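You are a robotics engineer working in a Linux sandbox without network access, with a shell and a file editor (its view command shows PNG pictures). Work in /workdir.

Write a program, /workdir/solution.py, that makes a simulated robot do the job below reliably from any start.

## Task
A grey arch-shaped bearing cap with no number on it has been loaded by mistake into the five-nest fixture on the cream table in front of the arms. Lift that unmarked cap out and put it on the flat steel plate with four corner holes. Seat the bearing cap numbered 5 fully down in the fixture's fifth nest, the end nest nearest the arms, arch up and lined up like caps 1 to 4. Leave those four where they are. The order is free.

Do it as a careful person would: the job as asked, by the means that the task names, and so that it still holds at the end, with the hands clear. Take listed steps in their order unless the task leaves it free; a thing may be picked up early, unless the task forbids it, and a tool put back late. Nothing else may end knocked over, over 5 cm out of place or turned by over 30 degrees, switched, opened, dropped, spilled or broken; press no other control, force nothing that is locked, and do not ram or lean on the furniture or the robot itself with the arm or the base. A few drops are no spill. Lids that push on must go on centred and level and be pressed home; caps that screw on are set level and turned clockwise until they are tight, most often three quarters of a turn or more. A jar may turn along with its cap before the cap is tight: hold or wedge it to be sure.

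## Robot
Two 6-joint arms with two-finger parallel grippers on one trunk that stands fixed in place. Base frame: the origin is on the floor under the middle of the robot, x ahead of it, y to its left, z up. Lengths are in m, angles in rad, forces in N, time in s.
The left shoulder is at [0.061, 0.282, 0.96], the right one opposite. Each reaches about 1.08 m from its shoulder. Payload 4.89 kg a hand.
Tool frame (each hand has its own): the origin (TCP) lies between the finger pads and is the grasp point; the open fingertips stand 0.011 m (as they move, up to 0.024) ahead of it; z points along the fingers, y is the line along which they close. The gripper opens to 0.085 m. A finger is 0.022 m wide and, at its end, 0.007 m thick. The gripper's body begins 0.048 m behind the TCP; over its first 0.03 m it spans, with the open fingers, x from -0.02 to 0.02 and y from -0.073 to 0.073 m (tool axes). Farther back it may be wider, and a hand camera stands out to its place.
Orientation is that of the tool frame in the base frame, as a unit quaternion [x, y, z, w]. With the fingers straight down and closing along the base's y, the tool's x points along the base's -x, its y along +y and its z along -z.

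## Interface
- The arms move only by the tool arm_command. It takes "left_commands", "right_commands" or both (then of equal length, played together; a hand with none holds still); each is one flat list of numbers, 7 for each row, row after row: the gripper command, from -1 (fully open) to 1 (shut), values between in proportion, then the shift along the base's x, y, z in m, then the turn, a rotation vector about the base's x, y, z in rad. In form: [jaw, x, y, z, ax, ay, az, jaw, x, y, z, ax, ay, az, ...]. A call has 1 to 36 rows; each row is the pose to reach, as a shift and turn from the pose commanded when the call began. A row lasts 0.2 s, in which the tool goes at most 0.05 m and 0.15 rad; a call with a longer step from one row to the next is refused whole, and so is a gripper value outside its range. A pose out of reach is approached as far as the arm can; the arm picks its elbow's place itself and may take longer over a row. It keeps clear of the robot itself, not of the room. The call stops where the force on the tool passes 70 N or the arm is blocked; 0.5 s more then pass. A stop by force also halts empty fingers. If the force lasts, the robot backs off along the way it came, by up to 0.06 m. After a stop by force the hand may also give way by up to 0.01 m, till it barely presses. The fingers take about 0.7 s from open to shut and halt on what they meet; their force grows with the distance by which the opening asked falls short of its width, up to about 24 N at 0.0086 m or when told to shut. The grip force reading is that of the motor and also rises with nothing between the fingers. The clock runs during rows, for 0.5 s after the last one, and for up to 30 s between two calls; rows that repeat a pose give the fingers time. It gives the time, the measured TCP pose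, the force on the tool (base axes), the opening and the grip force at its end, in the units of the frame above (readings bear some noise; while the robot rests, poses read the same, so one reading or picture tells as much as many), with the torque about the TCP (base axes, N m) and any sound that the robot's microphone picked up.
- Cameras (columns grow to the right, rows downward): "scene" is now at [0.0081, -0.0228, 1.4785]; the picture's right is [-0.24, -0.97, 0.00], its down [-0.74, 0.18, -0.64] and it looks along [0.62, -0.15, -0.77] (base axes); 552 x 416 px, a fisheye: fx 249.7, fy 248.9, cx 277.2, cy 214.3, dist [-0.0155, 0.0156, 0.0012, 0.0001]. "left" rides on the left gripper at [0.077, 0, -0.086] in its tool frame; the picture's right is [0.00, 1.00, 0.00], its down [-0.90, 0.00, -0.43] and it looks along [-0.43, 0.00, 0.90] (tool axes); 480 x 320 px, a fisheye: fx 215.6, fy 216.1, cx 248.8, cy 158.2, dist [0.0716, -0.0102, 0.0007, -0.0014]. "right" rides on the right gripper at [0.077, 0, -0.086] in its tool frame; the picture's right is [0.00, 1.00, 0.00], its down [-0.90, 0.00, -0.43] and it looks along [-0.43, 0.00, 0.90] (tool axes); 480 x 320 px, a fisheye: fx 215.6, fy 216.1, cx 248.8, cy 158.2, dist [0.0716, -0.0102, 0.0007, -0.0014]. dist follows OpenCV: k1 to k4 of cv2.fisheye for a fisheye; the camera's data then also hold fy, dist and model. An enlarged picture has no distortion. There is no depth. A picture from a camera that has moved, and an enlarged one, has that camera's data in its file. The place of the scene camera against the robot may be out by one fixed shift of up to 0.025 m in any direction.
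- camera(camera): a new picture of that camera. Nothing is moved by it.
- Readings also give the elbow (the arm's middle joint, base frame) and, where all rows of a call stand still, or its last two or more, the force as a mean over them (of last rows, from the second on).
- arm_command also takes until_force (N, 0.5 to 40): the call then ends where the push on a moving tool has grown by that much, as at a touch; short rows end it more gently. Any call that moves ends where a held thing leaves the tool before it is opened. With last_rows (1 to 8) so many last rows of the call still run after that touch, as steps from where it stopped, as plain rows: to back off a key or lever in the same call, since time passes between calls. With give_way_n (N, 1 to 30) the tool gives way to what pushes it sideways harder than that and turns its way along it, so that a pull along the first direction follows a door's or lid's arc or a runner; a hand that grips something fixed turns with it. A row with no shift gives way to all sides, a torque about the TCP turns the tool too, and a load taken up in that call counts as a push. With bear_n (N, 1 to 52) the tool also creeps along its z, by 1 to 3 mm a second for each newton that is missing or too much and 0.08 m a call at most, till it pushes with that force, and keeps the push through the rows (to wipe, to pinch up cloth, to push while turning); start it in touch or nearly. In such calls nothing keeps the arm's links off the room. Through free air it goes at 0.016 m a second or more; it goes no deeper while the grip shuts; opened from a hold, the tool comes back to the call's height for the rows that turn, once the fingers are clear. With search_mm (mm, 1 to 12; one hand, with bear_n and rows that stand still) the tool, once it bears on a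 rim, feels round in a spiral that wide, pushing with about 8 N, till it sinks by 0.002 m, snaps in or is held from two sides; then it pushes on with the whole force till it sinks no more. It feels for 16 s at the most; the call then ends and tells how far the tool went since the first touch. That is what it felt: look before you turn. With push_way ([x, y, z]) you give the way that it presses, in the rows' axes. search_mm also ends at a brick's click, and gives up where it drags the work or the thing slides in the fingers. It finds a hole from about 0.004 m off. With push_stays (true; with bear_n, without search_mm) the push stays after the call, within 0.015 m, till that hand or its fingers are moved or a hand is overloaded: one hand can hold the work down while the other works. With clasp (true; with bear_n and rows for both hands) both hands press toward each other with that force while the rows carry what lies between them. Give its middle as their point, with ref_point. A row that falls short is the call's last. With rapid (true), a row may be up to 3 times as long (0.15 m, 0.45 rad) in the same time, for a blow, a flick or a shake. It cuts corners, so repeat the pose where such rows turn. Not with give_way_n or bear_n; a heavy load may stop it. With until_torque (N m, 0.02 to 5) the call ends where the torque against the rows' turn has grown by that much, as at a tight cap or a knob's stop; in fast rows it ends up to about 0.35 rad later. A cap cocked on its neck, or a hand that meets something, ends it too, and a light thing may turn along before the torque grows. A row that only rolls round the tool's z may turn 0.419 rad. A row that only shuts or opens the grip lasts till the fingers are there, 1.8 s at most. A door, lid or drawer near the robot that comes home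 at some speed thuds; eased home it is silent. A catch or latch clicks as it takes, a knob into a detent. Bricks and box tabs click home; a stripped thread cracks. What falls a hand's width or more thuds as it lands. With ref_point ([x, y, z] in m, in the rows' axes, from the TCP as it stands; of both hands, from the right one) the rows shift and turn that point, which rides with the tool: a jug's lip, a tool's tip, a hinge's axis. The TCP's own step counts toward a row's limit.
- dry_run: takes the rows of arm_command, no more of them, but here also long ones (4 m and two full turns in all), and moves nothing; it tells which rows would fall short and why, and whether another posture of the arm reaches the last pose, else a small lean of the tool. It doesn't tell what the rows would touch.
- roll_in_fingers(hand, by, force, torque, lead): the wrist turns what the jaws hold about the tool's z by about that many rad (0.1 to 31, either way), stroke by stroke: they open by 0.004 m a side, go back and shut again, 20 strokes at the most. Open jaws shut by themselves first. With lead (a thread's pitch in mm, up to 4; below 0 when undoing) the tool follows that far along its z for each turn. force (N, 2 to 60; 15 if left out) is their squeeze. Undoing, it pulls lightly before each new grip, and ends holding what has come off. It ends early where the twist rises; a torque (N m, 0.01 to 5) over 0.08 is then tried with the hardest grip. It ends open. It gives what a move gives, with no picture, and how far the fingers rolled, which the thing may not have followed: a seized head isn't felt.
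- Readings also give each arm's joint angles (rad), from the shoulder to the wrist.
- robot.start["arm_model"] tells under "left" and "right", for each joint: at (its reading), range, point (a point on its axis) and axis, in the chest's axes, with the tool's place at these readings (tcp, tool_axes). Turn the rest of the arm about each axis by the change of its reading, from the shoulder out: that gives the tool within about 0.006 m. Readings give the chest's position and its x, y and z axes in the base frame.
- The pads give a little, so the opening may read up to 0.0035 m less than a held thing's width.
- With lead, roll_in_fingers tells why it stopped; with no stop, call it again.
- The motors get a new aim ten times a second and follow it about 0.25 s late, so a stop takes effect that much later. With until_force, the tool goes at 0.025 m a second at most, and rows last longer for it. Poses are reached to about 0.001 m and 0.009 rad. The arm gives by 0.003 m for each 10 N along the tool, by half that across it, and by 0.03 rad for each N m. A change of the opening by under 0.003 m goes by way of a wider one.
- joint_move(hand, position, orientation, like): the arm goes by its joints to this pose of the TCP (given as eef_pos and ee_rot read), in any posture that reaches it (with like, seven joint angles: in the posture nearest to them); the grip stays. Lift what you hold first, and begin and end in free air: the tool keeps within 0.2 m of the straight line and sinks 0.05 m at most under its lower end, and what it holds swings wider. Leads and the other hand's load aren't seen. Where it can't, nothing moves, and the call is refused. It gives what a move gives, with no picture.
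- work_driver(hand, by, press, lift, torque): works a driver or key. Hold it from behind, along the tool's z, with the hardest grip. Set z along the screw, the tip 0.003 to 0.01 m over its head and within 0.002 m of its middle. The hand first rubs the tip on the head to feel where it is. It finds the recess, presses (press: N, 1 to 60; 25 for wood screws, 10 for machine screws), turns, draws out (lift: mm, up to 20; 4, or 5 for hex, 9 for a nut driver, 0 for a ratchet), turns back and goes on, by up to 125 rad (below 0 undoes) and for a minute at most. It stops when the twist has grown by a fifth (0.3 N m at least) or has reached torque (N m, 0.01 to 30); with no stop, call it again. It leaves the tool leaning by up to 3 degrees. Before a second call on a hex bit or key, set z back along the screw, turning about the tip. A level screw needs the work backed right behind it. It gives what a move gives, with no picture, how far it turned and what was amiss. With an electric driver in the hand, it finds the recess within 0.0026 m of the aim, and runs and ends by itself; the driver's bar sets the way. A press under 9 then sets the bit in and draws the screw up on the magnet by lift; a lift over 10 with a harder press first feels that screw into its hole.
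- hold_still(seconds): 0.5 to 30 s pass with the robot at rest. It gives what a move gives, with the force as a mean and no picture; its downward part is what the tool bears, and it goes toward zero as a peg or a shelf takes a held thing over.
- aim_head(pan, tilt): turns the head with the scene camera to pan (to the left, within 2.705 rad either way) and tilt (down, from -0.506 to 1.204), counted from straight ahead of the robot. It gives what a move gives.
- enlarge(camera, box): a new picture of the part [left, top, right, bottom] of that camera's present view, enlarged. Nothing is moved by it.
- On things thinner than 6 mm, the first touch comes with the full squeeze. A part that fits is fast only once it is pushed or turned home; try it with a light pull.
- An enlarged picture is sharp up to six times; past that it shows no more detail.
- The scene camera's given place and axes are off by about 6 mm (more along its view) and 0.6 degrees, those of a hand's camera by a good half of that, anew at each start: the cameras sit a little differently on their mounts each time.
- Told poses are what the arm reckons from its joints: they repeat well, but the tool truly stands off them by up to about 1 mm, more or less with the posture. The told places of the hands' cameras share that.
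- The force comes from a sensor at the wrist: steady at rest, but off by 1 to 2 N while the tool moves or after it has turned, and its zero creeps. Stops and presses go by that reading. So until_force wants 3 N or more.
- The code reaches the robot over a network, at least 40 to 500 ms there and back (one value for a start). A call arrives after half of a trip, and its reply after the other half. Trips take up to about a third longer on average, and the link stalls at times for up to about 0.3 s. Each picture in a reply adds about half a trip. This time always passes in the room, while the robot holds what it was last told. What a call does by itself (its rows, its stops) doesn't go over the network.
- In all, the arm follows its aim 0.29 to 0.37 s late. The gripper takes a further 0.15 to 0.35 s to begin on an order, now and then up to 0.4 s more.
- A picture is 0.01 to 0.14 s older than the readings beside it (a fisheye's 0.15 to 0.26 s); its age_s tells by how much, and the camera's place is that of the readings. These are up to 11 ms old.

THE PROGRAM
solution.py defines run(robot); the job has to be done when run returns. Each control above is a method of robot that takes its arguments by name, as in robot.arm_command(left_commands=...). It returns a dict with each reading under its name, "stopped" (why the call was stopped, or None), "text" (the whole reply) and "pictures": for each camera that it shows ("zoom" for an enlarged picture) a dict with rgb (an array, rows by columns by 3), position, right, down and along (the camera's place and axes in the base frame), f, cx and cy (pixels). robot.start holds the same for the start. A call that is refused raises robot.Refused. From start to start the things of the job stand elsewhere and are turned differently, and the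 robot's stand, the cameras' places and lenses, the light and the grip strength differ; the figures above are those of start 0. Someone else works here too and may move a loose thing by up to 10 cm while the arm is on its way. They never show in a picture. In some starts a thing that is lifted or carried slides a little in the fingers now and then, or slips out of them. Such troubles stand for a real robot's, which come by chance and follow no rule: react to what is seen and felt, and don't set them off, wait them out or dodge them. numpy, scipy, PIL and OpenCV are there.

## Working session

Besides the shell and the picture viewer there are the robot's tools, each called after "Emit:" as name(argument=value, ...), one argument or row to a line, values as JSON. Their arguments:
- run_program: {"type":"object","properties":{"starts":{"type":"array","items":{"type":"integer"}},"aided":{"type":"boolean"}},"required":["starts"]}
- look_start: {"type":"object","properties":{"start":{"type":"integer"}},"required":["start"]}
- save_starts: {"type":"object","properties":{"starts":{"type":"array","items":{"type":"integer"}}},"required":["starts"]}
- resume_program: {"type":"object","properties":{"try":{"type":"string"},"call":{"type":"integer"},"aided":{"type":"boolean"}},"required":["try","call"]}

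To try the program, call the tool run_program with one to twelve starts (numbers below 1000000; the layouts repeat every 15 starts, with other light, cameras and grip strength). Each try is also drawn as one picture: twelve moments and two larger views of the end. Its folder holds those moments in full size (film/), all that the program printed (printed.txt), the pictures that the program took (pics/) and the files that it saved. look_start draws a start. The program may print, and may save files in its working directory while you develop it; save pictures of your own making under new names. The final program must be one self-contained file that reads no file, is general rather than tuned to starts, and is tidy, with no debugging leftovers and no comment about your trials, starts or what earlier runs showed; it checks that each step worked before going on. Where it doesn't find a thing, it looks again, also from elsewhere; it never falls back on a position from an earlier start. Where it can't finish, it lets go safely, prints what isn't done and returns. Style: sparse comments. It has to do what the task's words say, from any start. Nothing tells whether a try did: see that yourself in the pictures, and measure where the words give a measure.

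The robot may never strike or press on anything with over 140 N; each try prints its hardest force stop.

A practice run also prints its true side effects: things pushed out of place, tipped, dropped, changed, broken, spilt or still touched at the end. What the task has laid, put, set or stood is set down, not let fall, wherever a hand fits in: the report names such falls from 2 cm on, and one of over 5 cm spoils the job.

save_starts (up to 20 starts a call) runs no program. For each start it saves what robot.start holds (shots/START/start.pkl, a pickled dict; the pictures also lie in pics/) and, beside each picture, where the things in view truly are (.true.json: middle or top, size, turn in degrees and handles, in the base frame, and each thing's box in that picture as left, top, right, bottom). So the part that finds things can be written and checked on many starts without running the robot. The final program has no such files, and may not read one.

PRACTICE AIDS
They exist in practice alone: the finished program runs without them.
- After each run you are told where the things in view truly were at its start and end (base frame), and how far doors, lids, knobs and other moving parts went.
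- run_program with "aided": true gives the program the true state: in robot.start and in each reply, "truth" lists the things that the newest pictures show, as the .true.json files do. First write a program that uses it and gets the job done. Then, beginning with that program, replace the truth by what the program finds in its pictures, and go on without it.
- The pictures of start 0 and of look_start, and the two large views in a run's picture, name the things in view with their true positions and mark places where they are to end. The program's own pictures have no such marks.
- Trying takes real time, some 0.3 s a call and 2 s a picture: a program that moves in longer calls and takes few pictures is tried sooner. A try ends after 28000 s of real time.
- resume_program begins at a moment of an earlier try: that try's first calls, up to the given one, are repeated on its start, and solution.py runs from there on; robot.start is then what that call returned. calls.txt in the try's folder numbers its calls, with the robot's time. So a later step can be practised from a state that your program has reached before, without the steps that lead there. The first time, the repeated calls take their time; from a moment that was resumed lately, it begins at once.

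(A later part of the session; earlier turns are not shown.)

View /workdir/dev/t.png

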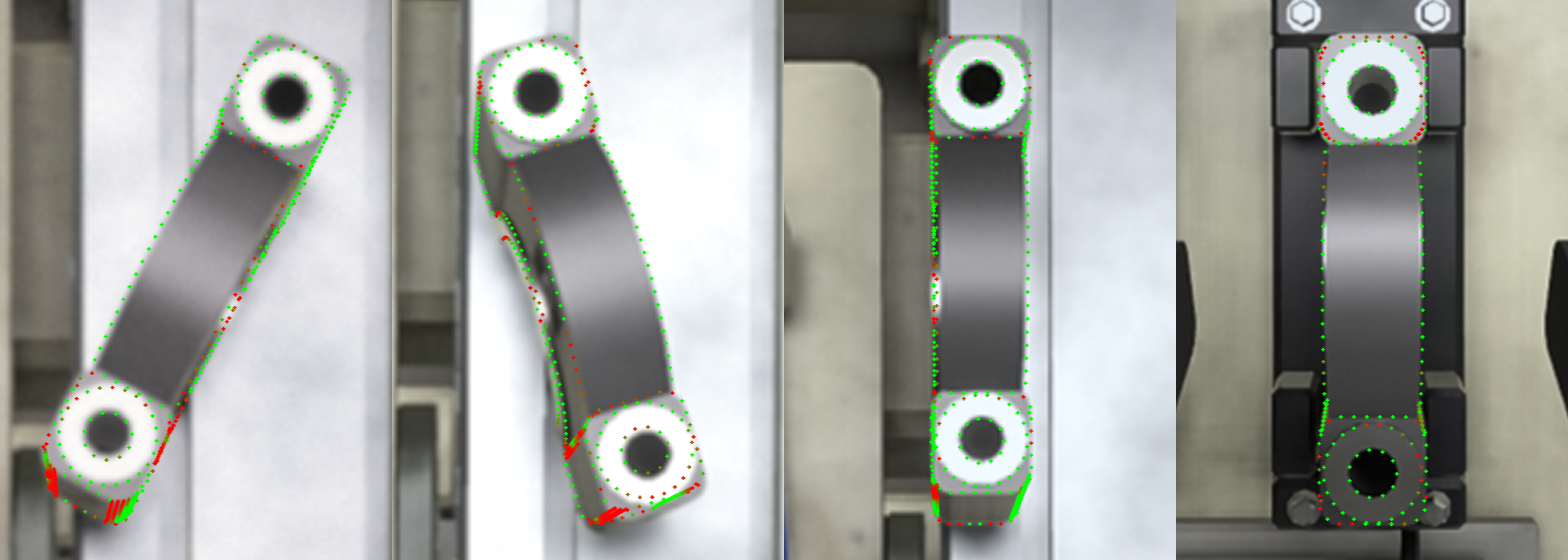

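```bash
cd /workdir; ls; ls dev; ls runs; cat dev/p1_vision.py
```

```text
dev
pics
runs
shots
solution.py
start0
a.py
aided1.py
b.py
c.py
corr6.npy
ed.py
explore_head.py
p1_vision.py
sh.py
t.png
util.py
vt.py
002_start1
003_start1
004_start5
005_start0
005_start1
005_start10
005_start11
005_start2
005_start3
005_start4
005_start5
005_start6
005_start7
005_start8
005_start9
006_start6
007_start6
"""Swaps the unmarked bearing cap in the fifth nest for cap 5, with the left arm."""
import itertools

import cv2
import numpy as np
from numpy.lib.stride_tricks import sliding_window_view
from numpy.linalg import inv, norm
from scipy.spatial.transform import Rotation

X, Y, Z = np.eye(3)
DEG = np.pi / 180

# Part sizes. A cap's frame lies under its middle: x across, y along, z up.
CAP_HALF = np.array([0.012, 0.056, 0.029])
CAP_MIDDLE = 0.029 * Z
CAP_HEIGHT, BORE, BOSS_Y, BOSS_HEIGHT = 0.058, 0.0264, 0.0437, 0.0467
PLATE_HALF, PLATE_THICKNESS = np.array([0.075, 0.055]), 0.012
NEST_PITCH, NEST_DEPTH = 0.093, 0.018


# Poses are 4 x 4 matrices.

def shift(offset):
    pose = np.eye(4)
    pose[:3, 3] = offset
    return pose


def turn(rotvec):
    pose = np.eye(4)
    pose[:3, :3] = cv2.Rodrigues(np.array(rotvec, float))[0]
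    return pose


def apply(pose, points):
    return np.asarray(points) @ pose[:3, :3].T + pose[:3, 3]


def rotvec_of(pose):
    return Rotation.from_matrix(pose[:3, :3]).as_rotvec()


def unit(vectors):
    return vectors / (norm(vectors, axis=-1, keepdims=True) + 1e-12)


def corners(xs, ys, zs):
    return np.array(list(itertools.product(xs, ys, zs)), float)


# Edge models

class Shape:
    """Points on a part's edges.

    Flanks are lines on round faces, seen only as outlines. Plain lines lie where no edge is.
    """

    def __init__(self, lines, flanks=(), plain=(), solid=None, spacing=0.003):
        rows = []
        for line, normal in [(line, np.zeros(3)) for line in lines] + list(flanks):
            line = np.asarray(line, float)
            steps = np.diff(line, axis=0)
            ends = np.r_[0, np.cumsum(norm(steps, axis=1))]
            count = max(1, round(ends[-1] / spacing))
            for at in (np.arange(count) + 0.5) * ends[-1] / count:
                i = np.searchsorted(ends, at) - 1
                rows.append([line[i] + unit(steps[i]) * (at - ends[i]), unit(steps[i]), normal])
        self.points, self.tangents, self.normals = np.array(rows).transpose(1, 0, 2)
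        self.middle = (self.points.min(0) + self.points.max(0)) / 2
        self.solid = solid
        self.plain = Shape(plain, solid=solid) if plain else None

    def seen_from(self, eye):
        rays = unit(eye - self.points)
        seen = np.flatnonzero(abs((rays * self.normals).sum(1)) < 0.13)
        if self.solid:
            depths = np.geomspace(0.002, 0.11, 10)[:, None, None]
            seen = seen[~self.solid(self.points[seen] + depths * rays[seen]).any(0)]
        return self.points[seen], self.tangents[seen]


def arc(middle, radius, first=X, second=Y, span=(0, 360)):
    angles = np.linspace(*span, 25)[:, None] * DEG
    return np.asarray(middle) + radius * (np.cos(angles) * first + np.sin(angles) * second)


def outline(middle, half_x, half_y, radius=0.0):
    bends = [arc(np.add(middle, [sx * (half_x - radius), sy * (half_y - radius), 0]), radius,
                 span=(90 * i, 90 * i + 90))
             for i, (sx, sy) in enumerate([(1, 1), (-1, 1), (-1, -1), (1, -1)])]
    return np.vstack(bends + [bends[0][:1]])


def inside_cap(points, margin=-0.0002):
    x, y, z = abs(points[..., 0]), abs(points[..., 1]), points[..., 2]
    web = (x < 0.0108 + margin) & (np.hypot(y, z - CAP_HEIGHT + 0.05) < 0.05 + margin)
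    boss = np.hypot(np.maximum(x - 0.007, 0), np.maximum(abs(y - BOSS_Y) - 0.007, 0))
    boss = (boss < 0.005 + margin) & (z < BOSS_HEIGHT + margin)
    return (z > -margin) & (np.hypot(y, z) > BORE - margin) & (web | boss)


def cap_edges():
    lines, flanks = [], []
    plain = [arc([x, 0, CAP_HEIGHT - 0.05], 0.05, Y, Z, (58, 122)) for x in (-0.006, 0, 0.006)]
    plain += [arc(x * X, BORE, Y, Z, (20, 160)) for x in (-0.006, 0, 0.006)]
    for side in (-1, 1):
        boss = side * BOSS_Y * Y
        lines += [arc(boss + 0.0485 * Z, radius) for radius in (0.0055, 0.0113)]
        lines += [outline(boss + z * Z, 0.0123, 0.0123, 0.005) for z in (0, BOSS_HEIGHT)]
        lines += [arc([side * 0.0108, 0, CAP_HEIGHT - 0.05], 0.05, Y, Z, (52, 128))]
        lines += [arc(side * 0.0116 * X, radius, Y, Z, (3, 177)) for radius in (BORE, 0.033)]
        for normal in arc(np.zeros(3), 1, span=(7.5, 367.5))[:-1]:
            foot = boss + 0.007 * np.sign(normal) + 0.005 * normal
            flanks.append(([foot, foot + BOSS_HEIGHT * Z], normal))
        plain += [corners([x], [side * y], [0.033 - y / 3, 0.05 - y / 6])
                  for x in (-0.0123, 0.0123) for y in (0.022, 0.038, 0.044, 0.05)]
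        plain += [corners([-0.008, 0.008], [side * y], [0]) for y in (0.035, 0.052)]
    return lines, flanks, plain


def nest_edges():
    screws = [arc(at, 0.0045) for at in corners([-0.016, 0.016], [-0.0655, 0.0655], [0.021])]
    blocks = [outline(at, 0.006, 0.011)
              for at in corners([-0.02, 0.02], [-0.046, 0.046], [0.015])]
    stops = [outline([0, y, 0.015], 0.026, 0.007) for y in (-0.0655, 0.0655)]
    return screws + blocks + stops + [corners([x], [-0.035, 0.035], [-0.002]) for x in (-0.026, 0.026)]


def fixture_shape():
    offsets = [i * NEST_PITCH * X for i in range(5)]
    lines = [line + at for at in offsets for line in cap_edges()[0] + nest_edges()[:4]]

    def solid(points):
        nearest = np.clip(np.round(points[..., :1] / NEST_PITCH), 0, 4)
        return inside_cap(points - nearest * NEST_PITCH * X)
    return Shape(lines + nest_edges()[4:], solid=solid, spacing=0.005)


CAP = Shape(*cap_edges(), inside_cap)
ROUGH_CAP = Shape(*cap_edges(), inside_cap, 0.007)
NEST = Shape(nest_edges(), spacing=0.002)
FIXTURE = fixture_shape()
PLATE = Shape([outline(np.zeros(3), *PLATE_HALF, 0.012)]
              + [arc(at, 0.0035) for at in corners([-0.063, 0.063], [-0.043, 0.043], [0])],
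              plain=[corners([-0.055, 0.055], [y], [0]) for y in (-0.045, -0.02, 0.02, 0.045)])


def fingertip(opening):
    """How far the fingertips stand ahead of the TCP."""
    return np.sqrt(0.0575 ** 2 - (opening / 2 - 0.0055) ** 2) - 0.033


def pad_shape(opening):
    tip = fingertip(opening)
    return Shape([corners([0.0112], side * (opening / 2 + np.array([0.0019, 0.0069])),
                          [tip - 0.0388, tip - 0.0048])[[0, 1, 3, 2, 0]] for side in (-1, 1)], spacing=0.001)


def gripper_parts(opening):
    """The gripper as convex blocks of eight corners each, in the tool frame."""
    half, tip = opening / 2, fingertip(opening)
    knuckle = 0.056 + 0.2 * opening
    finger = [(0.011, [(half, tip), (half + 0.007, tip),
                       (half, tip - 0.038), (half + 0.011, tip - 0.038)]),
              (0.014, [(half + 0.002, tip - 0.036), (half + 0.031, tip - 0.044),
                       (knuckle - 0.015, -0.072), (knuckle, -0.072)]),
              (0.02, [(half + 0.003, tip - 0.038), (half + 0.015, tip - 0.038),
                      (0.009, -0.075), (0.02, -0.075)])]
    parts = [np.array([(x, side * y, z) for x in (-width, width) for y, z in section])
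             for side in (-1, 1) for width, section in finger]
    return parts + [corners([-0.016, 0.016], [-0.036, 0.036], [-0.08, -0.055]),
                    corners([-0.035, 0.035], [-0.038, 0.038], [-0.2, -0.08]),
                    corners([-0.058, -0.03], [-0.018, 0.018], [-0.112, -0.068]),
                    corners([0.064, 0.101], [-0.014, 0.014], [-0.116, -0.08])]


# Vision

def edge_field(image):
    """Edge direction, its angle doubled, times a strength that saturates at 1; and the slope."""
    smooth = cv2.GaussianBlur(image, (0, 0), 1.0)
    gx, gy = (cv2.Scharr(smooth, cv2.CV_32F, *order) / 32 for order in ((1, 0), (0, 1)))
    field = np.dstack([(gx * gx - gy * gy).sum(2), (2 * gx * gy).sum(2)]) / 3
    power = np.hypot(field[..., 0], field[..., 1])
    floor = np.maximum((0.004 * smooth.sum(2) + 0.4) ** 2, 6 * np.percentile(power, 35))
    return field / (power + floor)[..., None].astype(np.float32), np.sqrt(power)


def doubled(normals):
    return np.stack([normals[:, 0] ** 2 - normals[:, 1] ** 2, 2 * normals[:, 0] * normals[:, 1]], 1)


def rarity(directions):
    """Weights that let each edge direction count alike, so that parallel lines match nothing."""
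    return 1 / ((np.maximum(directions @ directions.T, 0) ** 6).sum(1) + 2)


def sample(image, pixels):
    return cv2.remap(image, pixels.astype(np.float32), None, cv2.INTER_LINEAR,
                     borderMode=cv2.BORDER_REPLICATE)


def camera_pose(picture):
    pose = shift(picture["position"])
    axes = np.column_stack([picture["right"], picture["down"], picture["along"]])
    pose[:3, :3] = Rotation.from_matrix(axes).as_matrix()
    return pose


class View:
    def __init__(self, picture, correction=np.eye(4)):
        self.picture = picture
        self.pose = camera_pose(picture) @ correction
        self.eye = self.pose[:3, 3]
        self.image = np.asarray(picture["rgb"], np.float32)
        self.field, self.slope = edge_field(self.image)
        self.clear = np.zeros(self.slope.shape, np.uint8)
        self.clear[3:-3, 3:-3] = 1

    def project(self, points):
        lens = self.picture
        local = (points - self.eye) @ self.pose[:3, :3]
        if lens.get("model") == "fisheye":
            radius = norm(local[..., :2], axis=-1) + 1e-12
            angle = np.arctan2(radius, local[..., 2])
            scale = angle * np.polyval([*lens["dist"][::-1], 1], angle ** 2) / radius
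        else:
            scale = 1 / np.maximum(local[..., 2], 0.005)
        focal = [lens["f"], lens.get("fy", lens["f"])]
        return local[..., :2] * scale[..., None] * focal + [lens["cx"], lens["cy"]]

    def cover(self, block):
        points = (block[:, None] + block[None]).reshape(-1, 3) / 2
        hull = cv2.convexHull(self.project(points).round().astype(np.int32))
        cv2.fillConvexPoly(self.clear, hull, 0)
        cv2.polylines(self.clear, [hull], True, 0, 3)

    def match(self, shape, pose, slack):
        """Pairs the shape's edges with the picture's: d(offset)/d(pose), offset, weight, direction."""
        points, tangents = shape.seen_from(apply(inv(pose), self.eye))
        pixels = self.project(apply(pose, points))
        clear = sample(self.clear, pixels[None])[0] > 0
        if not clear.any():
            return np.zeros((0, 6)), np.zeros(0), np.zeros(0), np.zeros((0, 2))
        points, tangents, pixels = points[clear], tangents[clear], pixels[clear]
        motion = (self.project(apply(pose, points[:, None] + 1e-5 * np.eye(3)))
                  - pixels[:, None]) / 1e-5
        normals = unit(np.einsum("na,nab->nb", tangents, motion))[:, ::-1] * [1, -1]
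        across = np.einsum("nab,nb->na", motion, normals)
        scale = np.median(norm(across, axis=1))
        sigma = max(slack * scale, 0.9)
        steps = np.arange(-np.ceil(5 * sigma), np.ceil(5 * sigma) + 1) / 2
        probes = pixels[:, None] + steps[:, None] * normals[:, None]
        before, slope, after = (sample(self.slope, probes + d * normals[:, None]) for d in (-1, 0, 1))
        crest = np.clip(1 - abs(after - before) / np.maximum(2 * slope - before - after, 1e-9) / 2, 0, 1)
        aligned = np.einsum("nsc,nc->ns", sample(self.field, probes), doubled(normals))
        votes = crest * np.maximum(aligned, 0) ** 2 * np.exp(-0.5 * (steps / sigma) ** 2) / 2
        total = votes.sum(1)
        offsets = votes @ steps / (total + 1e-9) / scale
        rows = np.hstack([across, np.cross(points, across)]) / scale
        return rows, offsets, np.minimum(2 * total, 1), doubled(normals)

    def support(self, shape, pose):
        """How well the picture bears the pose out, from 0 to 1."""
        _, _, found, directions = self.match(shape, pose, 0.0003)
        shares = rarity(directions)
        score = shares @ found / max(shares.sum(), 3.5)
        if shape.plain:
            points = apply(pose, shape.plain.seen_from(apply(inv(pose), self.eye))[0])
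            if len(points):
                pixels = self.project(points)[None]
                clear = sample(self.clear, pixels)[0]
                score *= 1 - (sample(self.field, pixels)[0] ** 2).sum(1) @ clear / (clear.sum() + 5)
        return float(score)


FREE = np.array([0.03, 0.03, 0.03, 0.6, 0.6, 0.6])
LEVEL = np.array([0.03, 0.03, 0.03, 1e-6, 1e-6, 0.6])
BETWEEN_PADS = np.array([0.0005, 0.03, 0.03, 0.6, 0.002, 0.01])


def fit(views, shape, pose, freedom, slack=0.0015, rounds=14):
    """Draws the shape onto the pictures' edges. Gives the support and the pose."""
    for width in np.geomspace(slack, 0.0003, rounds):
        matches = zip(*(view.match(shape, pose, width) for view in views))
        rows, offsets, weights, _ = map(np.concatenate, matches)
        weighted = rows.T * weights
        step = np.linalg.solve(weighted @ rows + np.diag((0.01 / freedom) ** 2), weighted @ offsets)
        pose = pose @ shift(1.5 * step[:3]) @ turn(1.5 * step[3:])
    return np.mean([view.support(shape, pose) for view in views]), pose


def scan(view, shape, turns, spots, reach, cell):
    """Slides the turned shape about each spot, on the level. Gives likely poses, best first."""
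    slide = int(reach / cell)
    size = int(1.5 * norm(shape.points - shape.middle, axis=1).max() / cell)
    ticks = np.arange(-slide - size, slide + size + 1, 0.5) * cell
    found = []
    for spot in spots:
        level = spot + ticks[None, :, None] * X + ticks[:, None, None] * Y
        field = edge_field(sample(view.image, view.project(level)))[0]
        field *= sample(view.clear, view.project(level))[..., None]
        field = cv2.GaussianBlur(field, (0, 0), 1.6)[::2, ::2]
        field -= 0.7 * cv2.GaussianBlur(field, (0, 0), 4)
        windows = sliding_window_view(field.transpose(2, 0, 1).copy(), (2 * slide + 1,) * 2, (1, 2))
        for rotation in turns:
            pose = shift(spot) @ rotation @ shift(-shape.middle)
            points, tangents = shape.seen_from(apply(inv(pose), view.eye))
            rays = apply(pose, np.stack([points, points + 1e-4 * tangents])) - view.eye
            flat = (view.eye - spot)[:2] + rays[..., :2] * (spot[2] - view.eye[2]) / rays[..., 2:]
            columns, rows = np.clip((flat[0] / cell).round().astype(int) + size, 0, 2 * size).T
            directions = -doubled(unit(flat[1] - flat[0]))
            shares = np.sqrt(rarity(directions))
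            wanted = (directions.T * shares / shares.sum() ** 0.6).astype(np.float32)
            scores = np.tensordot(wanted, windows[:, rows, columns], 2)
            row, column = np.unravel_index(scores.argmax(), scores.shape)
            found.append((scores.max(), shift(cell * np.array([column - slide, row - slide, 0])) @ pose))
    return [pose for _, pose in sorted(found, key=lambda item: -item[0])]


def distinct(poses, count):
    """The first poses that differ from each other; a half turn about z is no difference."""
    kept, keys = [], np.zeros((0, 15))
    for pose in poses:
        key = np.r_[pose[:3, 3], 0.02 * pose[:3, 2], 0.03 * np.outer(pose[:3, 1], pose[:3, 1]).ravel()]
        if not (norm((keys - key) * np.r_[1, 1, 0.3, np.ones(12)], axis=1) < 0.009).any():
            kept.append(pose)
            keys = np.vstack([keys, key])
        if len(kept) == count:
            break
    return kept


def yaws(limit, step):
    return [turn(angle * DEG * Z) for angle in np.arange(-limit, limit, step)]
```

```bash
cd /workdir/dev; cat util.py vt.py; echo ------; cat explore_head.py aided1.py; echo -----; cat ed.py sh.py a.py b.py
```

```text
import numpy as np, json, cv2, pickle
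from scipy.spatial.transform import Rotation as Rot
from scipy.optimize import least_squares
def load(path):
    path=path.replace('.png','')
    p={k:(np.array(v) if isinstance(v,list) else v) for k,v in json.load(open(path+'.json')).items()}
    p['rgb']=cv2.imread(path+'.png')[:,:,::-1].copy()
    return p
def proj(p,X):
    d=np.asarray(X,float)-p['position']
    x,y,z=d@p['right'],d@p['down'],d@p['along']
    if 'dist' in p:
        r=np.hypot(x,y)+1e-12; th=np.arctan2(r,z); k=p['dist']
        s=th*(1+k[0]*th**2+k[1]*th**4+k[2]*th**6+k[3]*th**8)/r
    else: s=1/z
    return np.stack([p['cx']+p['f']*s*x,p['cy']+p.get('fy',p['f'])*s*y],-1)
def ray(p,uv):
    uv=np.asarray(uv,float)
    x=(uv[...,0]-p['cx'])/p['f']; y=(uv[...,1]-p['cy'])/p.get('fy',p['f'])
    if 'dist' in p:
        td=np.hypot(x,y)+1e-12; th=td.copy(); k=p['dist']
        for _ in range(20): th=td/(1+k[0]*th**2+k[1]*th**4+k[2]*th**6+k[3]*th**8)
        x,y,z=np.sin(th)*x/td,np.sin(th)*y/td,np.cos(th)
    else: z=np.ones_like(x)
    d=x[...,None]*p['right']+y[...,None]*p['down']+z[...,None]*p['along']
    return d/np.linalg.norm(d,axis=-1,keepdims=True)
def onplane(p,uv,val,ax=2):
    d=ray(p,uv); t=(val-p['position'][ax])/d[...,ax]
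    return p['position']+t[...,None]*d
def tri(obs):
    A=np.zeros((3,3)); b=np.zeros(3)
    for p,uv in obs:
        d=ray(p,uv); M=np.eye(3)-np.outer(d,d); A+=M; b+=M@p['position']
    return np.linalg.solve(A,b)
def fk(m,q):
    R=np.eye(3); t=np.zeros(3); pts=[]
    for i in range(7):
        a=np.array(m['axis'][i]); p=np.array(m['point'][i])
        pts.append(R@p+t+[0,0,.96])
        Ri=Rot.from_rotvec(a*(q[i]-m['at'][i])).as_matrix()
        t=t+R@(p-Ri@p); R=R@Ri
    return R@np.array(m['tcp'])+t+[0,0,.96], R@np.array(m['tool_axes']).T, np.array(pts)
def ik(m,P,Rm,q0=None):
    q0=np.array(m['at'] if q0 is None else q0); lo,hi=np.array(m['range']).T
    def f(q):
        p,R,_=fk(m,q); return np.r_[p-P,0.3*Rot.from_matrix(R@Rm.T).as_rotvec(),q[2]]
    lo[2]=-9; hi[2]=9; s=least_squares(f,q0,bounds=(lo-1e-6,hi+1e-6)); return s.x,np.linalg.norm(s.fun)
def grip_R(yaw,lean):
    z=np.array([0,-np.sin(lean),-np.cos(lean)]); x=np.array([0,-np.cos(lean),np.sin(lean)])
    return Rot.from_euler('z',yaw).as_matrix()@np.c_[x,np.cross(z,x),z]
def ortho(p,origin,ax_u,ax_v,w,h,res):
    U,V=np.meshgrid((np.arange(w)-w//2)*res,(np.arange(h)-h//2)*res)
    X=np.array(origin)+U[...,None]*np.array(ax_u)+V[...,None]*np.array(ax_v)
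    uv=proj(p,X).astype(np.float32)
    return cv2.remap(p['rgb'],uv[...,0],uv[...,1],cv2.INTER_CUBIC)
def save(n,im): cv2.imwrite(n,im[:,:,::-1] if im.ndim==3 else im)
def sheet(ims,cols,size=None):
    if size: ims=[cv2.resize(i,None,fx=size/max(i.shape[:2]),fy=size/max(i.shape[:2]),interpolation=cv2.INTER_AREA) for i in ims]
    H=max(i.shape[0] for i in ims); W=max(i.shape[1] for i in ims); rows=-(-len(ims)//cols)
    out=np.zeros((rows*H,cols*W,3),np.uint8)
    for k,i in enumerate(ims): out[k//cols*H:k//cols*H+i.shape[0],k%cols*W:k%cols*W+i.shape[1]]=i if i.ndim==3 else i[...,None]
    return out
import sys,glob,time,os
from util import load,save,sheet,tri,onplane,json,np,cv2,pickle,Rot
from p1_vision import *
np.set_printoptions(precision=4,suppress=True,linewidth=160)
def draw(v,items,k=2,mask=True):
    im=cv2.resize(v.picture['rgb'],None,fx=k,fy=k,interpolation=cv2.INTER_CUBIC)
    im=(255*(im/255.)**.7).astype(np.uint8)
    if mask:
        c,_=cv2.findContours(cv2.resize(v.clear,None,fx=k,fy=k),cv2.RETR_LIST,cv2.CHAIN_APPROX_SIMPLE); cv2.drawContours(im,c,-1,(0,160,255),1)
    for sh,T in items:
        P,_=sh.seen_from(apply(inv(T),v.eye))
        for u in (v.project(apply(T,P))+.5)*k-.5: cv2.circle(im,tuple(int(x) for x in np.round(u*8)),7,(255,0,0),-1,cv2.LINE_AA,3)
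    return im
def truth_pose(t):
    if 'top' in t: return shift(np.array(t['top'])-[.0005,0,0])
    y=((t['yaw']+90)%180-90)*DEG
    return shift(t['centre'])@turn(y*Z)@shift([0,0,.006 if 'plate' in t['name'] else -.029])
class Run:
    def __init__(s,name):
        s.dir='../runs/'+name.replace('/','_start'); L=json.load(open(s.dir+'/log.json'))
        fs=[f[:-4] for f in sorted(glob.glob(s.dir+'/pics/*.png')) if '/000_' not in f]
        s.pics=[]; last=None; i=0; T={}
        for l in L:
            if 'left_eef_pos' in l: last=l
            if l['call'] in('camera','enlarge'):
                T=dict(T)
                for t in l.get('truth',[]):
                    if not(t['name']=='bearing cap' and t['centre'][0]>.95): T[t['name']]=t
                p=load(fs[i]); p['id']=os.path.basename(fs[i]); p['state']=last; p['truth']=T; p['hand']=p['position'][0]>.2; i+=1; s.pics.append(p)
        ms=[inv(s.tool(p['state']))@camera_pose(p) for p in s.pics if p['hand']]
        s.mount=shift(np.median([m[:3,3] for m in ms],0))@turn(np.median([rotvec_of(m) for m in ms],0))
        s.corr=np.eye(4)
    @staticmethod
    def tool(r): return shift(r['left_eef_pos'])@turn(Rot.from_quat(r['left_ee_rot']).as_rotvec())
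    def get(s,id): return [p for p in s.pics if p['id'].startswith(id)][0]
    def view(s,p,mask=True):
        if isinstance(p,str): p=s.get(p)
        if not p['hand']: return View(p)
        v=View(p,s.corr); v.tool=camera_pose(p)@inv(s.mount); v.w=p['state']['left_width']
        if mask:
            for b in gripper_parts(v.w)[:7]: v.cover(apply(v.tool,b))
        return v
def calib(r,p):
    r.corr=np.eye(4); v=r.view(p,False); sh=pad_shape(v.w); C=camera_pose(p)
    fr=np.array([.03,.03,.03,.002,.002,.02])
    res=[fit([v],sh,shift(C[:3,:3]@o)@v.tool,fr,.002,12) for o in corners([-.006,0,.006],[-.006,0,.006],[0])]
    s,F=fit([v],sh,max(res,key=lambda x:x[0])[1],fr,.001)
    r.corr=inv(C)@v.tool@inv(F)@C; return s
def err(F,T):
    D=inv(T)@F
    if D[0,0]<0: D=D@turn(np.pi*Z)
    return (np.r_[D[:3,3]*1000,rotvec_of(D)/DEG]).round(1)
def drawsup(v,sh,T,size=460):
    P,_=sh.seen_from(apply(inv(T),v.eye)); U=v.project(apply(T,P)); ok=sample(v.clear,U[None])[0]>0; U=U[ok]; w=v.match(sh,T,.0003)[2]
    c=(U.min(0)+U.max(0))/2; k=size/(np.ptp(U,axis=0).max()*1.15); W=int(size*.7)
    M=np.array([[k,0,W/2-k*c[0]],[0,k,size/2-k*c[1]]]); im=cv2.warpAffine(v.picture['rgb'],M,(W,size),flags=cv2.INTER_CUBIC)
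    for u,x in zip(U@M[:,:2].T+M[:,2],w): cv2.circle(im,tuple(int(a) for a in np.round(u*8)),10,(int(255*(1-x)),int(255*x),0),-1,cv2.LINE_AA,3)
    return im
------
import numpy as np, cv2
from scipy.spatial.transform import Rotation as Rot
np.set_printoptions(precision=4,suppress=True)
LEAN=np.radians(25.5)
def proj(p,X):
    d=np.asarray(X,float)-p['position']
    x,y,z=d@p['right'],d@p['down'],d@p['along']
    if 'dist' in p:
        r=np.hypot(x,y)+1e-12; th=np.arctan2(r,z); k=p['dist']
        s=th*(1+k[0]*th**2+k[1]*th**4+k[2]*th**6+k[3]*th**8)/r
    else: s=1/z
    return np.stack([p['cx']+p['f']*s*x,p['cy']+p.get('fy',p['f'])*s*y],-1)
def grip_R(yaw,lean=LEAN):
    z=np.array([0,-np.sin(lean),-np.cos(lean)]); x=np.array([0,-np.cos(lean),np.sin(lean)])
    return Rot.from_euler('z',yaw).as_matrix()@np.c_[x,np.cross(z,x),z]
class Arm:
    def __init__(s,robot,hand):
        s.robot=robot; s.hand=hand; s.r=robot.start; s.jaw=-1
    @property
    def P(s): return np.array(s.r[s.hand+'_eef_pos'])
    @property
    def R(s): return Rot.from_quat(s.r[s.hand+'_ee_rot']).as_matrix()
    def go(s,P=None,R=None,w=None,step=0.035,**kw):
        if w is not None: s.jaw=1-2*w/0.085
        d=np.zeros(3) if P is None else np.array(P)-s.P
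        a=np.zeros(3) if R is None else Rot.from_matrix(R@s.R.T).as_rotvec()
        n=int(max(1,np.ceil(np.linalg.norm(d)/step),np.ceil(np.linalg.norm(a)/0.12)))
        n=min(n,36)
        rows=[float(v) for i in range(1,n+1) for v in (s.jaw,*(d*i/n),*(a*i/n))]
        s.r=r=s.robot.arm_command(**{s.hand+'_commands':rows},**kw)
        h=s.hand
        print(r['time_s'],'to',None if P is None else np.array(P),'at',s.P,'F',r[h+'_force'],'T',r[h+'_ft_torque'],'w',r[h+'_width'],r[h+'_grasp_force'],r['stopped'],list(r['pictures']),[l for l in r['text'].split('\n') if not l.startswith(('left_','right_','chest','head','time','left joints','right joints'))])
        return r
    def shot(s,zoom=None):
        p=s.robot.camera(camera=s.hand)['pictures'][s.hand]
        if zoom: s.robot.enlarge(camera=s.hand,box=zoom)
        return p
def scene_zoom(robot,X,h):
    if not hasattr(scene_zoom,'p'): scene_zoom.p=robot.camera(camera='scene')['pictures']['scene']
    u,v=proj(scene_zoom.p,X)
    return robot.enlarge(camera='scene',box=[int(u-h),int(v-h),int(u+h),int(v+h)])
import json, builtins
LOG=[]
def print(*a): LOG.append(' '.join(str(x) for x in a))
class Rec:
    def __init__(s,robot): s.robot=robot; s.start=robot.start; s.n=0; s.log=[]; s.T={}; s.note(robot.start)
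    def note(s,r):
        for t in r.get('truth',[]):
            if t['name']=='bearing cap' and t['centre'][0]>.95: continue
            s.T[t['name']]=t
    def __getattr__(s,name):
        def f(**kw):
            r=getattr(s.robot,name)(**kw); s.n+=1; s.note(r)
            s.log.append(dict(n=s.n,call=name,**{k:v for k,v in r.items() if k not in('pictures','text')}))
            return r
        return f
def run(robot):
    robot=Rec(robot)
    try: job(robot)
    finally:
        json.dump(robot.log,open('log.json','w')); open('out.txt','w').write('\n'.join(LOG))

def view_pose(target,along,dist,down):
    al=np.array(along,float); al/=np.linalg.norm(al); dn=np.array(down,float); dn-=al*(dn@al); dn/=np.linalg.norm(dn)
    C=np.c_[np.cross(dn,al),dn,al]; M=np.array([[0,1,0],[-.9026,0,-.4305],[-.4305,0,.9026]]).T
    R=C@M.T
    return np.array(target)-al*dist-R@[.077,0,-.086],R
import numpy as np, cv2
from scipy.spatial.transform import Rotation as Rot
np.set_printoptions(precision=4,suppress=True)
LEAN=np.radians(25.5)
def proj(p,X):
    d=np.asarray(X,float)-p['position']
    x,y,z=d@p['right'],d@p['down'],d@p['along']
    if 'dist' in p:
        r=np.hypot(x,y)+1e-12; th=np.arctan2(r,z); k=p['dist']
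        s=th*(1+k[0]*th**2+k[1]*th**4+k[2]*th**6+k[3]*th**8)/r
    else: s=1/z
    return np.stack([p['cx']+p['f']*s*x,p['cy']+p.get('fy',p['f'])*s*y],-1)
def grip_R(yaw,lean=LEAN):
    z=np.array([0,-np.sin(lean),-np.cos(lean)]); x=np.array([0,-np.cos(lean),np.sin(lean)])
    return Rot.from_euler('z',yaw).as_matrix()@np.c_[x,np.cross(z,x),z]
class Arm:
    def __init__(s,robot,hand):
        s.robot=robot; s.hand=hand; s.r=robot.start; s.jaw=-1
    @property
    def P(s): return np.array(s.r[s.hand+'_eef_pos'])
    @property
    def R(s): return Rot.from_quat(s.r[s.hand+'_ee_rot']).as_matrix()
    def go(s,P=None,R=None,w=None,step=0.035,**kw):
        if w is not None: s.jaw=1-2*w/0.085
        d=np.zeros(3) if P is None else np.array(P)-s.P
        a=np.zeros(3) if R is None else Rot.from_matrix(R@s.R.T).as_rotvec()
        n=int(max(1,np.ceil(np.linalg.norm(d)/step),np.ceil(np.linalg.norm(a)/0.12)))
        n=min(n,36)
        rows=[float(v) for i in range(1,n+1) for v in (s.jaw,*(d*i/n),*(a*i/n))]
        s.r=r=s.robot.arm_command(**{s.hand+'_commands':rows},**kw)
        h=s.hand
        print(r['time_s'],'to',None if P is None else np.array(P),'at',s.P,'F',r[h+'_force'],'T',r[h+'_ft_torque'],'w',r[h+'_width'],r[h+'_grasp_force'],r['stopped'],list(r['pictures']),[l for l in r['text'].split('\n') if not l.startswith(('left_','right_','chest','head','time','left joints','right joints'))])
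        return r
    def shot(s,zoom=None):
        p=s.robot.camera(camera=s.hand)['pictures'][s.hand]
        if zoom: s.robot.enlarge(camera=s.hand,box=zoom)
        return p
def scene_zoom(robot,X,h):
    if not hasattr(scene_zoom,'p'): scene_zoom.p=robot.camera(camera='scene')['pictures']['scene']
    u,v=proj(scene_zoom.p,X)
    return robot.enlarge(camera='scene',box=[int(u-h),int(v-h),int(u+h),int(v+h)])
import json, builtins
LOG=[]
def print(*a): LOG.append(' '.join(str(x) for x in a))
class Rec:
    def __init__(s,robot): s.robot=robot; s.start=robot.start; s.n=0; s.log=[]; s.T={}; s.note(robot.start)
    def note(s,r):
        for t in r.get('truth',[]):
            if t['name']=='bearing cap' and t['centre'][0]>.95: continue
            s.T[t['name']]=t
    def __getattr__(s,name):
        def f(**kw):
            r=getattr(s.robot,name)(**kw); s.n+=1; s.note(r)
            s.log.append(dict(n=s.n,call=name,**{k:v for k,v in r.items() if k not in('pictures','text')}))
            return r
        return f
def run(robot):
    robot=Rec(robot)
    try: job(robot)
    finally:
        json.dump(robot.log,open('log.json','w')); open('out.txt','w').write('\n'.join(LOG))
def job(robot):
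    T=robot.T; Z=[140,90,360,310]
    nest=np.array(T['fifth gantry nest']['top'])-[.0005,0,0]; plate=np.array(T['steel end plate']['centre'])+[0,0,.006]
    b=Arm(robot,'right'); b.go([.36,-.3,1.25])
    a=Arm(robot,'left'); a.go([.42,.33,1.22],grip_R(0))
    robot.aim_head(pan=0.1,tilt=0.6)
    scene_zoom.p=robot.camera(camera='scene')['pictures']['scene']
    scene_zoom(robot,[.8,.08,1.],75)
    a.go([.76,nest[1]-.02,1.2],grip_R(0)); a.shot([130,30,370,270])
    for name,goal in (('unmarked bearing cap',plate),('bearing cap',nest)):
        for attempt in range(3):
            for i in range(3):
                c=np.array(T[name]['centre']); yaw=np.radians((T[name]['yaw']+90)%180-90)
                a.go([min(c[0],.86),c[1],1.11],grip_R(yaw),w=.06)
                if c[0]>.86: a.go([c[0],c[1],1.06],grip_R(yaw))
                a.shot(Z)
                if np.linalg.norm(c-T[name]['centre'])<.003: break
                builtins.print('moved',c,T[name])
            if T[name]['tilt']>10: builtins.print('tipped',T[name]); return
            a.go(c+[0,0,.021],grip_R(yaw),until_force=8)
            a.go(w=0)
            a.go([c[0],c[1],1.065],grip_R(yaw),step=.01); robot.enlarge(camera='left',box=[140,100,360,320])
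            if name=='bearing cap' and a.r['left_width']>.015:
                a.go([.8,c[1],1.065],grip_R(0),step=.02)
                a.go([.8,nest[1],1.065],grip_R(0),step=.02)
            if a.r['left_width']>.015:
                a.go([goal[0],goal[1],1.065],grip_R(0),step=.02)
            if a.r['left_width']>.015 and name=='bearing cap':
                a.go(goal+[0,0,.08],grip_R(0),step=.02)
            a.shot([140,100,360,320])
            off=np.array(T[name]['centre'])-a.P
            if a.r['left_width']<.015:
                builtins.print('lost',a.P,T[name]); a.go([min(a.P[0],.85),a.P[1],1.12],w=.085); a.shot(); scene_zoom(robot,[.8,.08,1.],60); continue
            if np.linalg.norm(off+[0,0,.021])>.0025 or T[name]['tilt']>1: builtins.print('slid',off,T[name])
            a.go(goal+[0,0,.029]-off+[0,0,.012 if name!='bearing cap' else .028],grip_R(0))
            a.go(goal+[0,0,.026]-off,grip_R(0),step=.003,until_force=9)
            a.go(w=.05)
            a.go(goal+[0,0,.115],grip_R(0)); a.shot(Z)
            break
        if name!='bearing cap':
            a.go([.82,nest[1],1.11],grip_R(0)); a.go(nest+[0,0,.1],grip_R(0)); a.shot(Z); a.go([.82,nest[1],1.11],grip_R(0))
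    a.go([.8,nest[1],1.15],grip_R(0)); a.go([.45,.33,1.22],grip_R(0))
    scene_zoom(robot,[.8,.08,1.],75)
-----
class Ed:
    def __init__(s,f): s.f=f; s.s=open(f).read()
    def __call__(s,a,b):
        assert s.s.count(a)==1,(s.s.count(a),a)
        s.s=s.s.replace(a,b); open(s.f,'w').write(s.s)
    def between(s,a,b,new):
        i=s.s.index(a); j=s.s.index(b,i+1) if b else len(s.s)
        s.s=s.s[:i]+new+s.s[j:]; open(s.f,'w').write(s.s)
import sys,glob
from util import *
cols=int(sys.argv[1]); size=int(sys.argv[2]); ims=[]
for a in sys.argv[3:]:
    if '/' in a: run='../runs/'+a.replace('/','_start'); tag=a; continue
    for f in sorted(glob.glob(f'{run}/pics/{a}*.png'))+sorted(glob.glob(f'{run}/{a}*.png')):
        im=cv2.imread(f)[:,:,::-1].copy(); cv2.putText(im,tag+' '+f.split('/')[-1][:-4],(5,18),0,.6,(255,255,0),2); ims.append(im)
save('t.png',sheet(ims,cols,size or None))
from vt import *
E=[];H=[];NE=[]
for s in range(12):
    r=Run(f'005/{s}'); zs=[p for p in r.pics if 'zoom' in p['id']]
    T=zs[0]['truth']; N=truth_pose(T['fifth gantry nest'])
    cs=[]
    for pc in [p for p in zs if p['hand'] and .045<p['state']['left_width']<.065][:4][::-1]: sc=calib(r,pc); cs.append(r.corr[:3,3]*1000)
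    v=r.view(zs[2]); a,F=fit([v],CAP,N,LEVEL); E.append(np.r_[err(F,N),err(fit([v],CAP,N,FREE)[1],N)])
    out=[]
    for p in zs:
        if p['hand'] and .02<p['state']['left_width']<.03:
            v=r.view(p); t=min([p['truth'][k] for k in ('bearing cap','unmarked bearing cap')],key=lambda t:norm(t['centre']-v.tool[:3,3]))
            G=truth_pose(t); R0=v.tool@turn(np.pi/2*Z)@turn(-(np.pi-25.5*DEG)*X*-1); R0=G.copy(); R0[:3,3]=0; c=scan(v,ROUGH_CAP,[R0@turn(a*DEG*X) for a in range(-20,21,5)],[v.tool[:3,3]-z*Z for z in np.arange(.02,.04,.003)],.01,.001); a,F=max([fit([v],CAP,p,BETWEEN_PADS,.0008) for p in c[:4]],key=lambda x:x[0])
            if t['tilt']==0 and a>.4: H.append(err(F,G))
            out.append((round(float(a),2),t['tilt'],float(err(F,G)[3])))
        if p['hand'] and abs(p['state']['left_eef_pos'][2]-1.052)<.002:
            v=r.view(p); b,F=fit([v],NEST,N,LEVEL); NE.append(err(F,N))
    print(s,np.ptp(cs,0).round(1),E[-1][:3],'nest %.2f'%b,NE[-1][[0,1,2,5]],out)
for A in (E,H,NE): print(np.mean(A,0).round(2),np.std(A,0).round(2))
from vt import *
for s in range(12):
    r=Run(f'005/{s}'); zs=[p for p in r.pics if 'zoom' in p['id']]
    T=zs[0]['truth']; N=truth_pose(T['fifth gantry nest'])
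    calib(r,zs[2]); line=''
    for p in (zs[1],[p for p in r.pics if 'left' in p['id']][0]):
      v=r.view(p)
      for name,sh,rough,z,cell in (('bearing cap',CAP,ROUGH_CAP,1.019,.002),('steel end plate',PLATE,PLATE,1.002,.0025)):
        t0=time.time()
        c=scan(v,rough,yaws(90,4),corners([.71],N[1,3]+np.arange(-.2,.15,.1),[z]),.06,cell)
        res=sorted([fit([v],sh,p,LEVEL,.002) for p in distinct(c,6)],key=lambda x:-x[0]); G=truth_pose(T[name])
        bad=[a for a,F in res if norm(err(F,G)[:3])>10]
        line+=' | %.1fs %.2f (%.2f) %s'%(time.time()-t0,res[0][0],max(bad+[0]),err(res[0][1],G)[:3])
    print(s,line)
turns=[turn(y*DEG*Z)@turn(p*DEG*X)@turn(a*DEG*Y) for y in range(-90,90,7) for p in (-15,0,15) for a in range(-180,180,15)]
ims=[]
for s,i,j in ((4,'051_left','055'),(5,'026_left','030'),(5,'078_left','083'),(7,'065_left','069')):
    r=Run(f'005/{s}'); zs=[p for p in r.pics if 'zoom' in p['id']]; calib(r,zs[2])
    for k in (i,j):
        v=r.view(k); t0=time.time()
        c=scan(v,ROUGH_CAP,turns,corners([.81],v.tool[1,3]+np.array([-.05,.05]),[.945,.965]),.05,.002); t1=time.time()
        res=sorted([fit([v],CAP,p,FREE,.002)+(n,) for n,p in enumerate(distinct(c,30))],key=lambda x:-x[0])
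        print(s,k,'%.1f %.1f'%(t1-t0,time.time()-t1),[(round(float(a),2),n) for a,F,n in res[:5]],apply(res[0][1],CAP_MIDDLE),round(np.arccos(res[0][1][2,2])/DEG))
```

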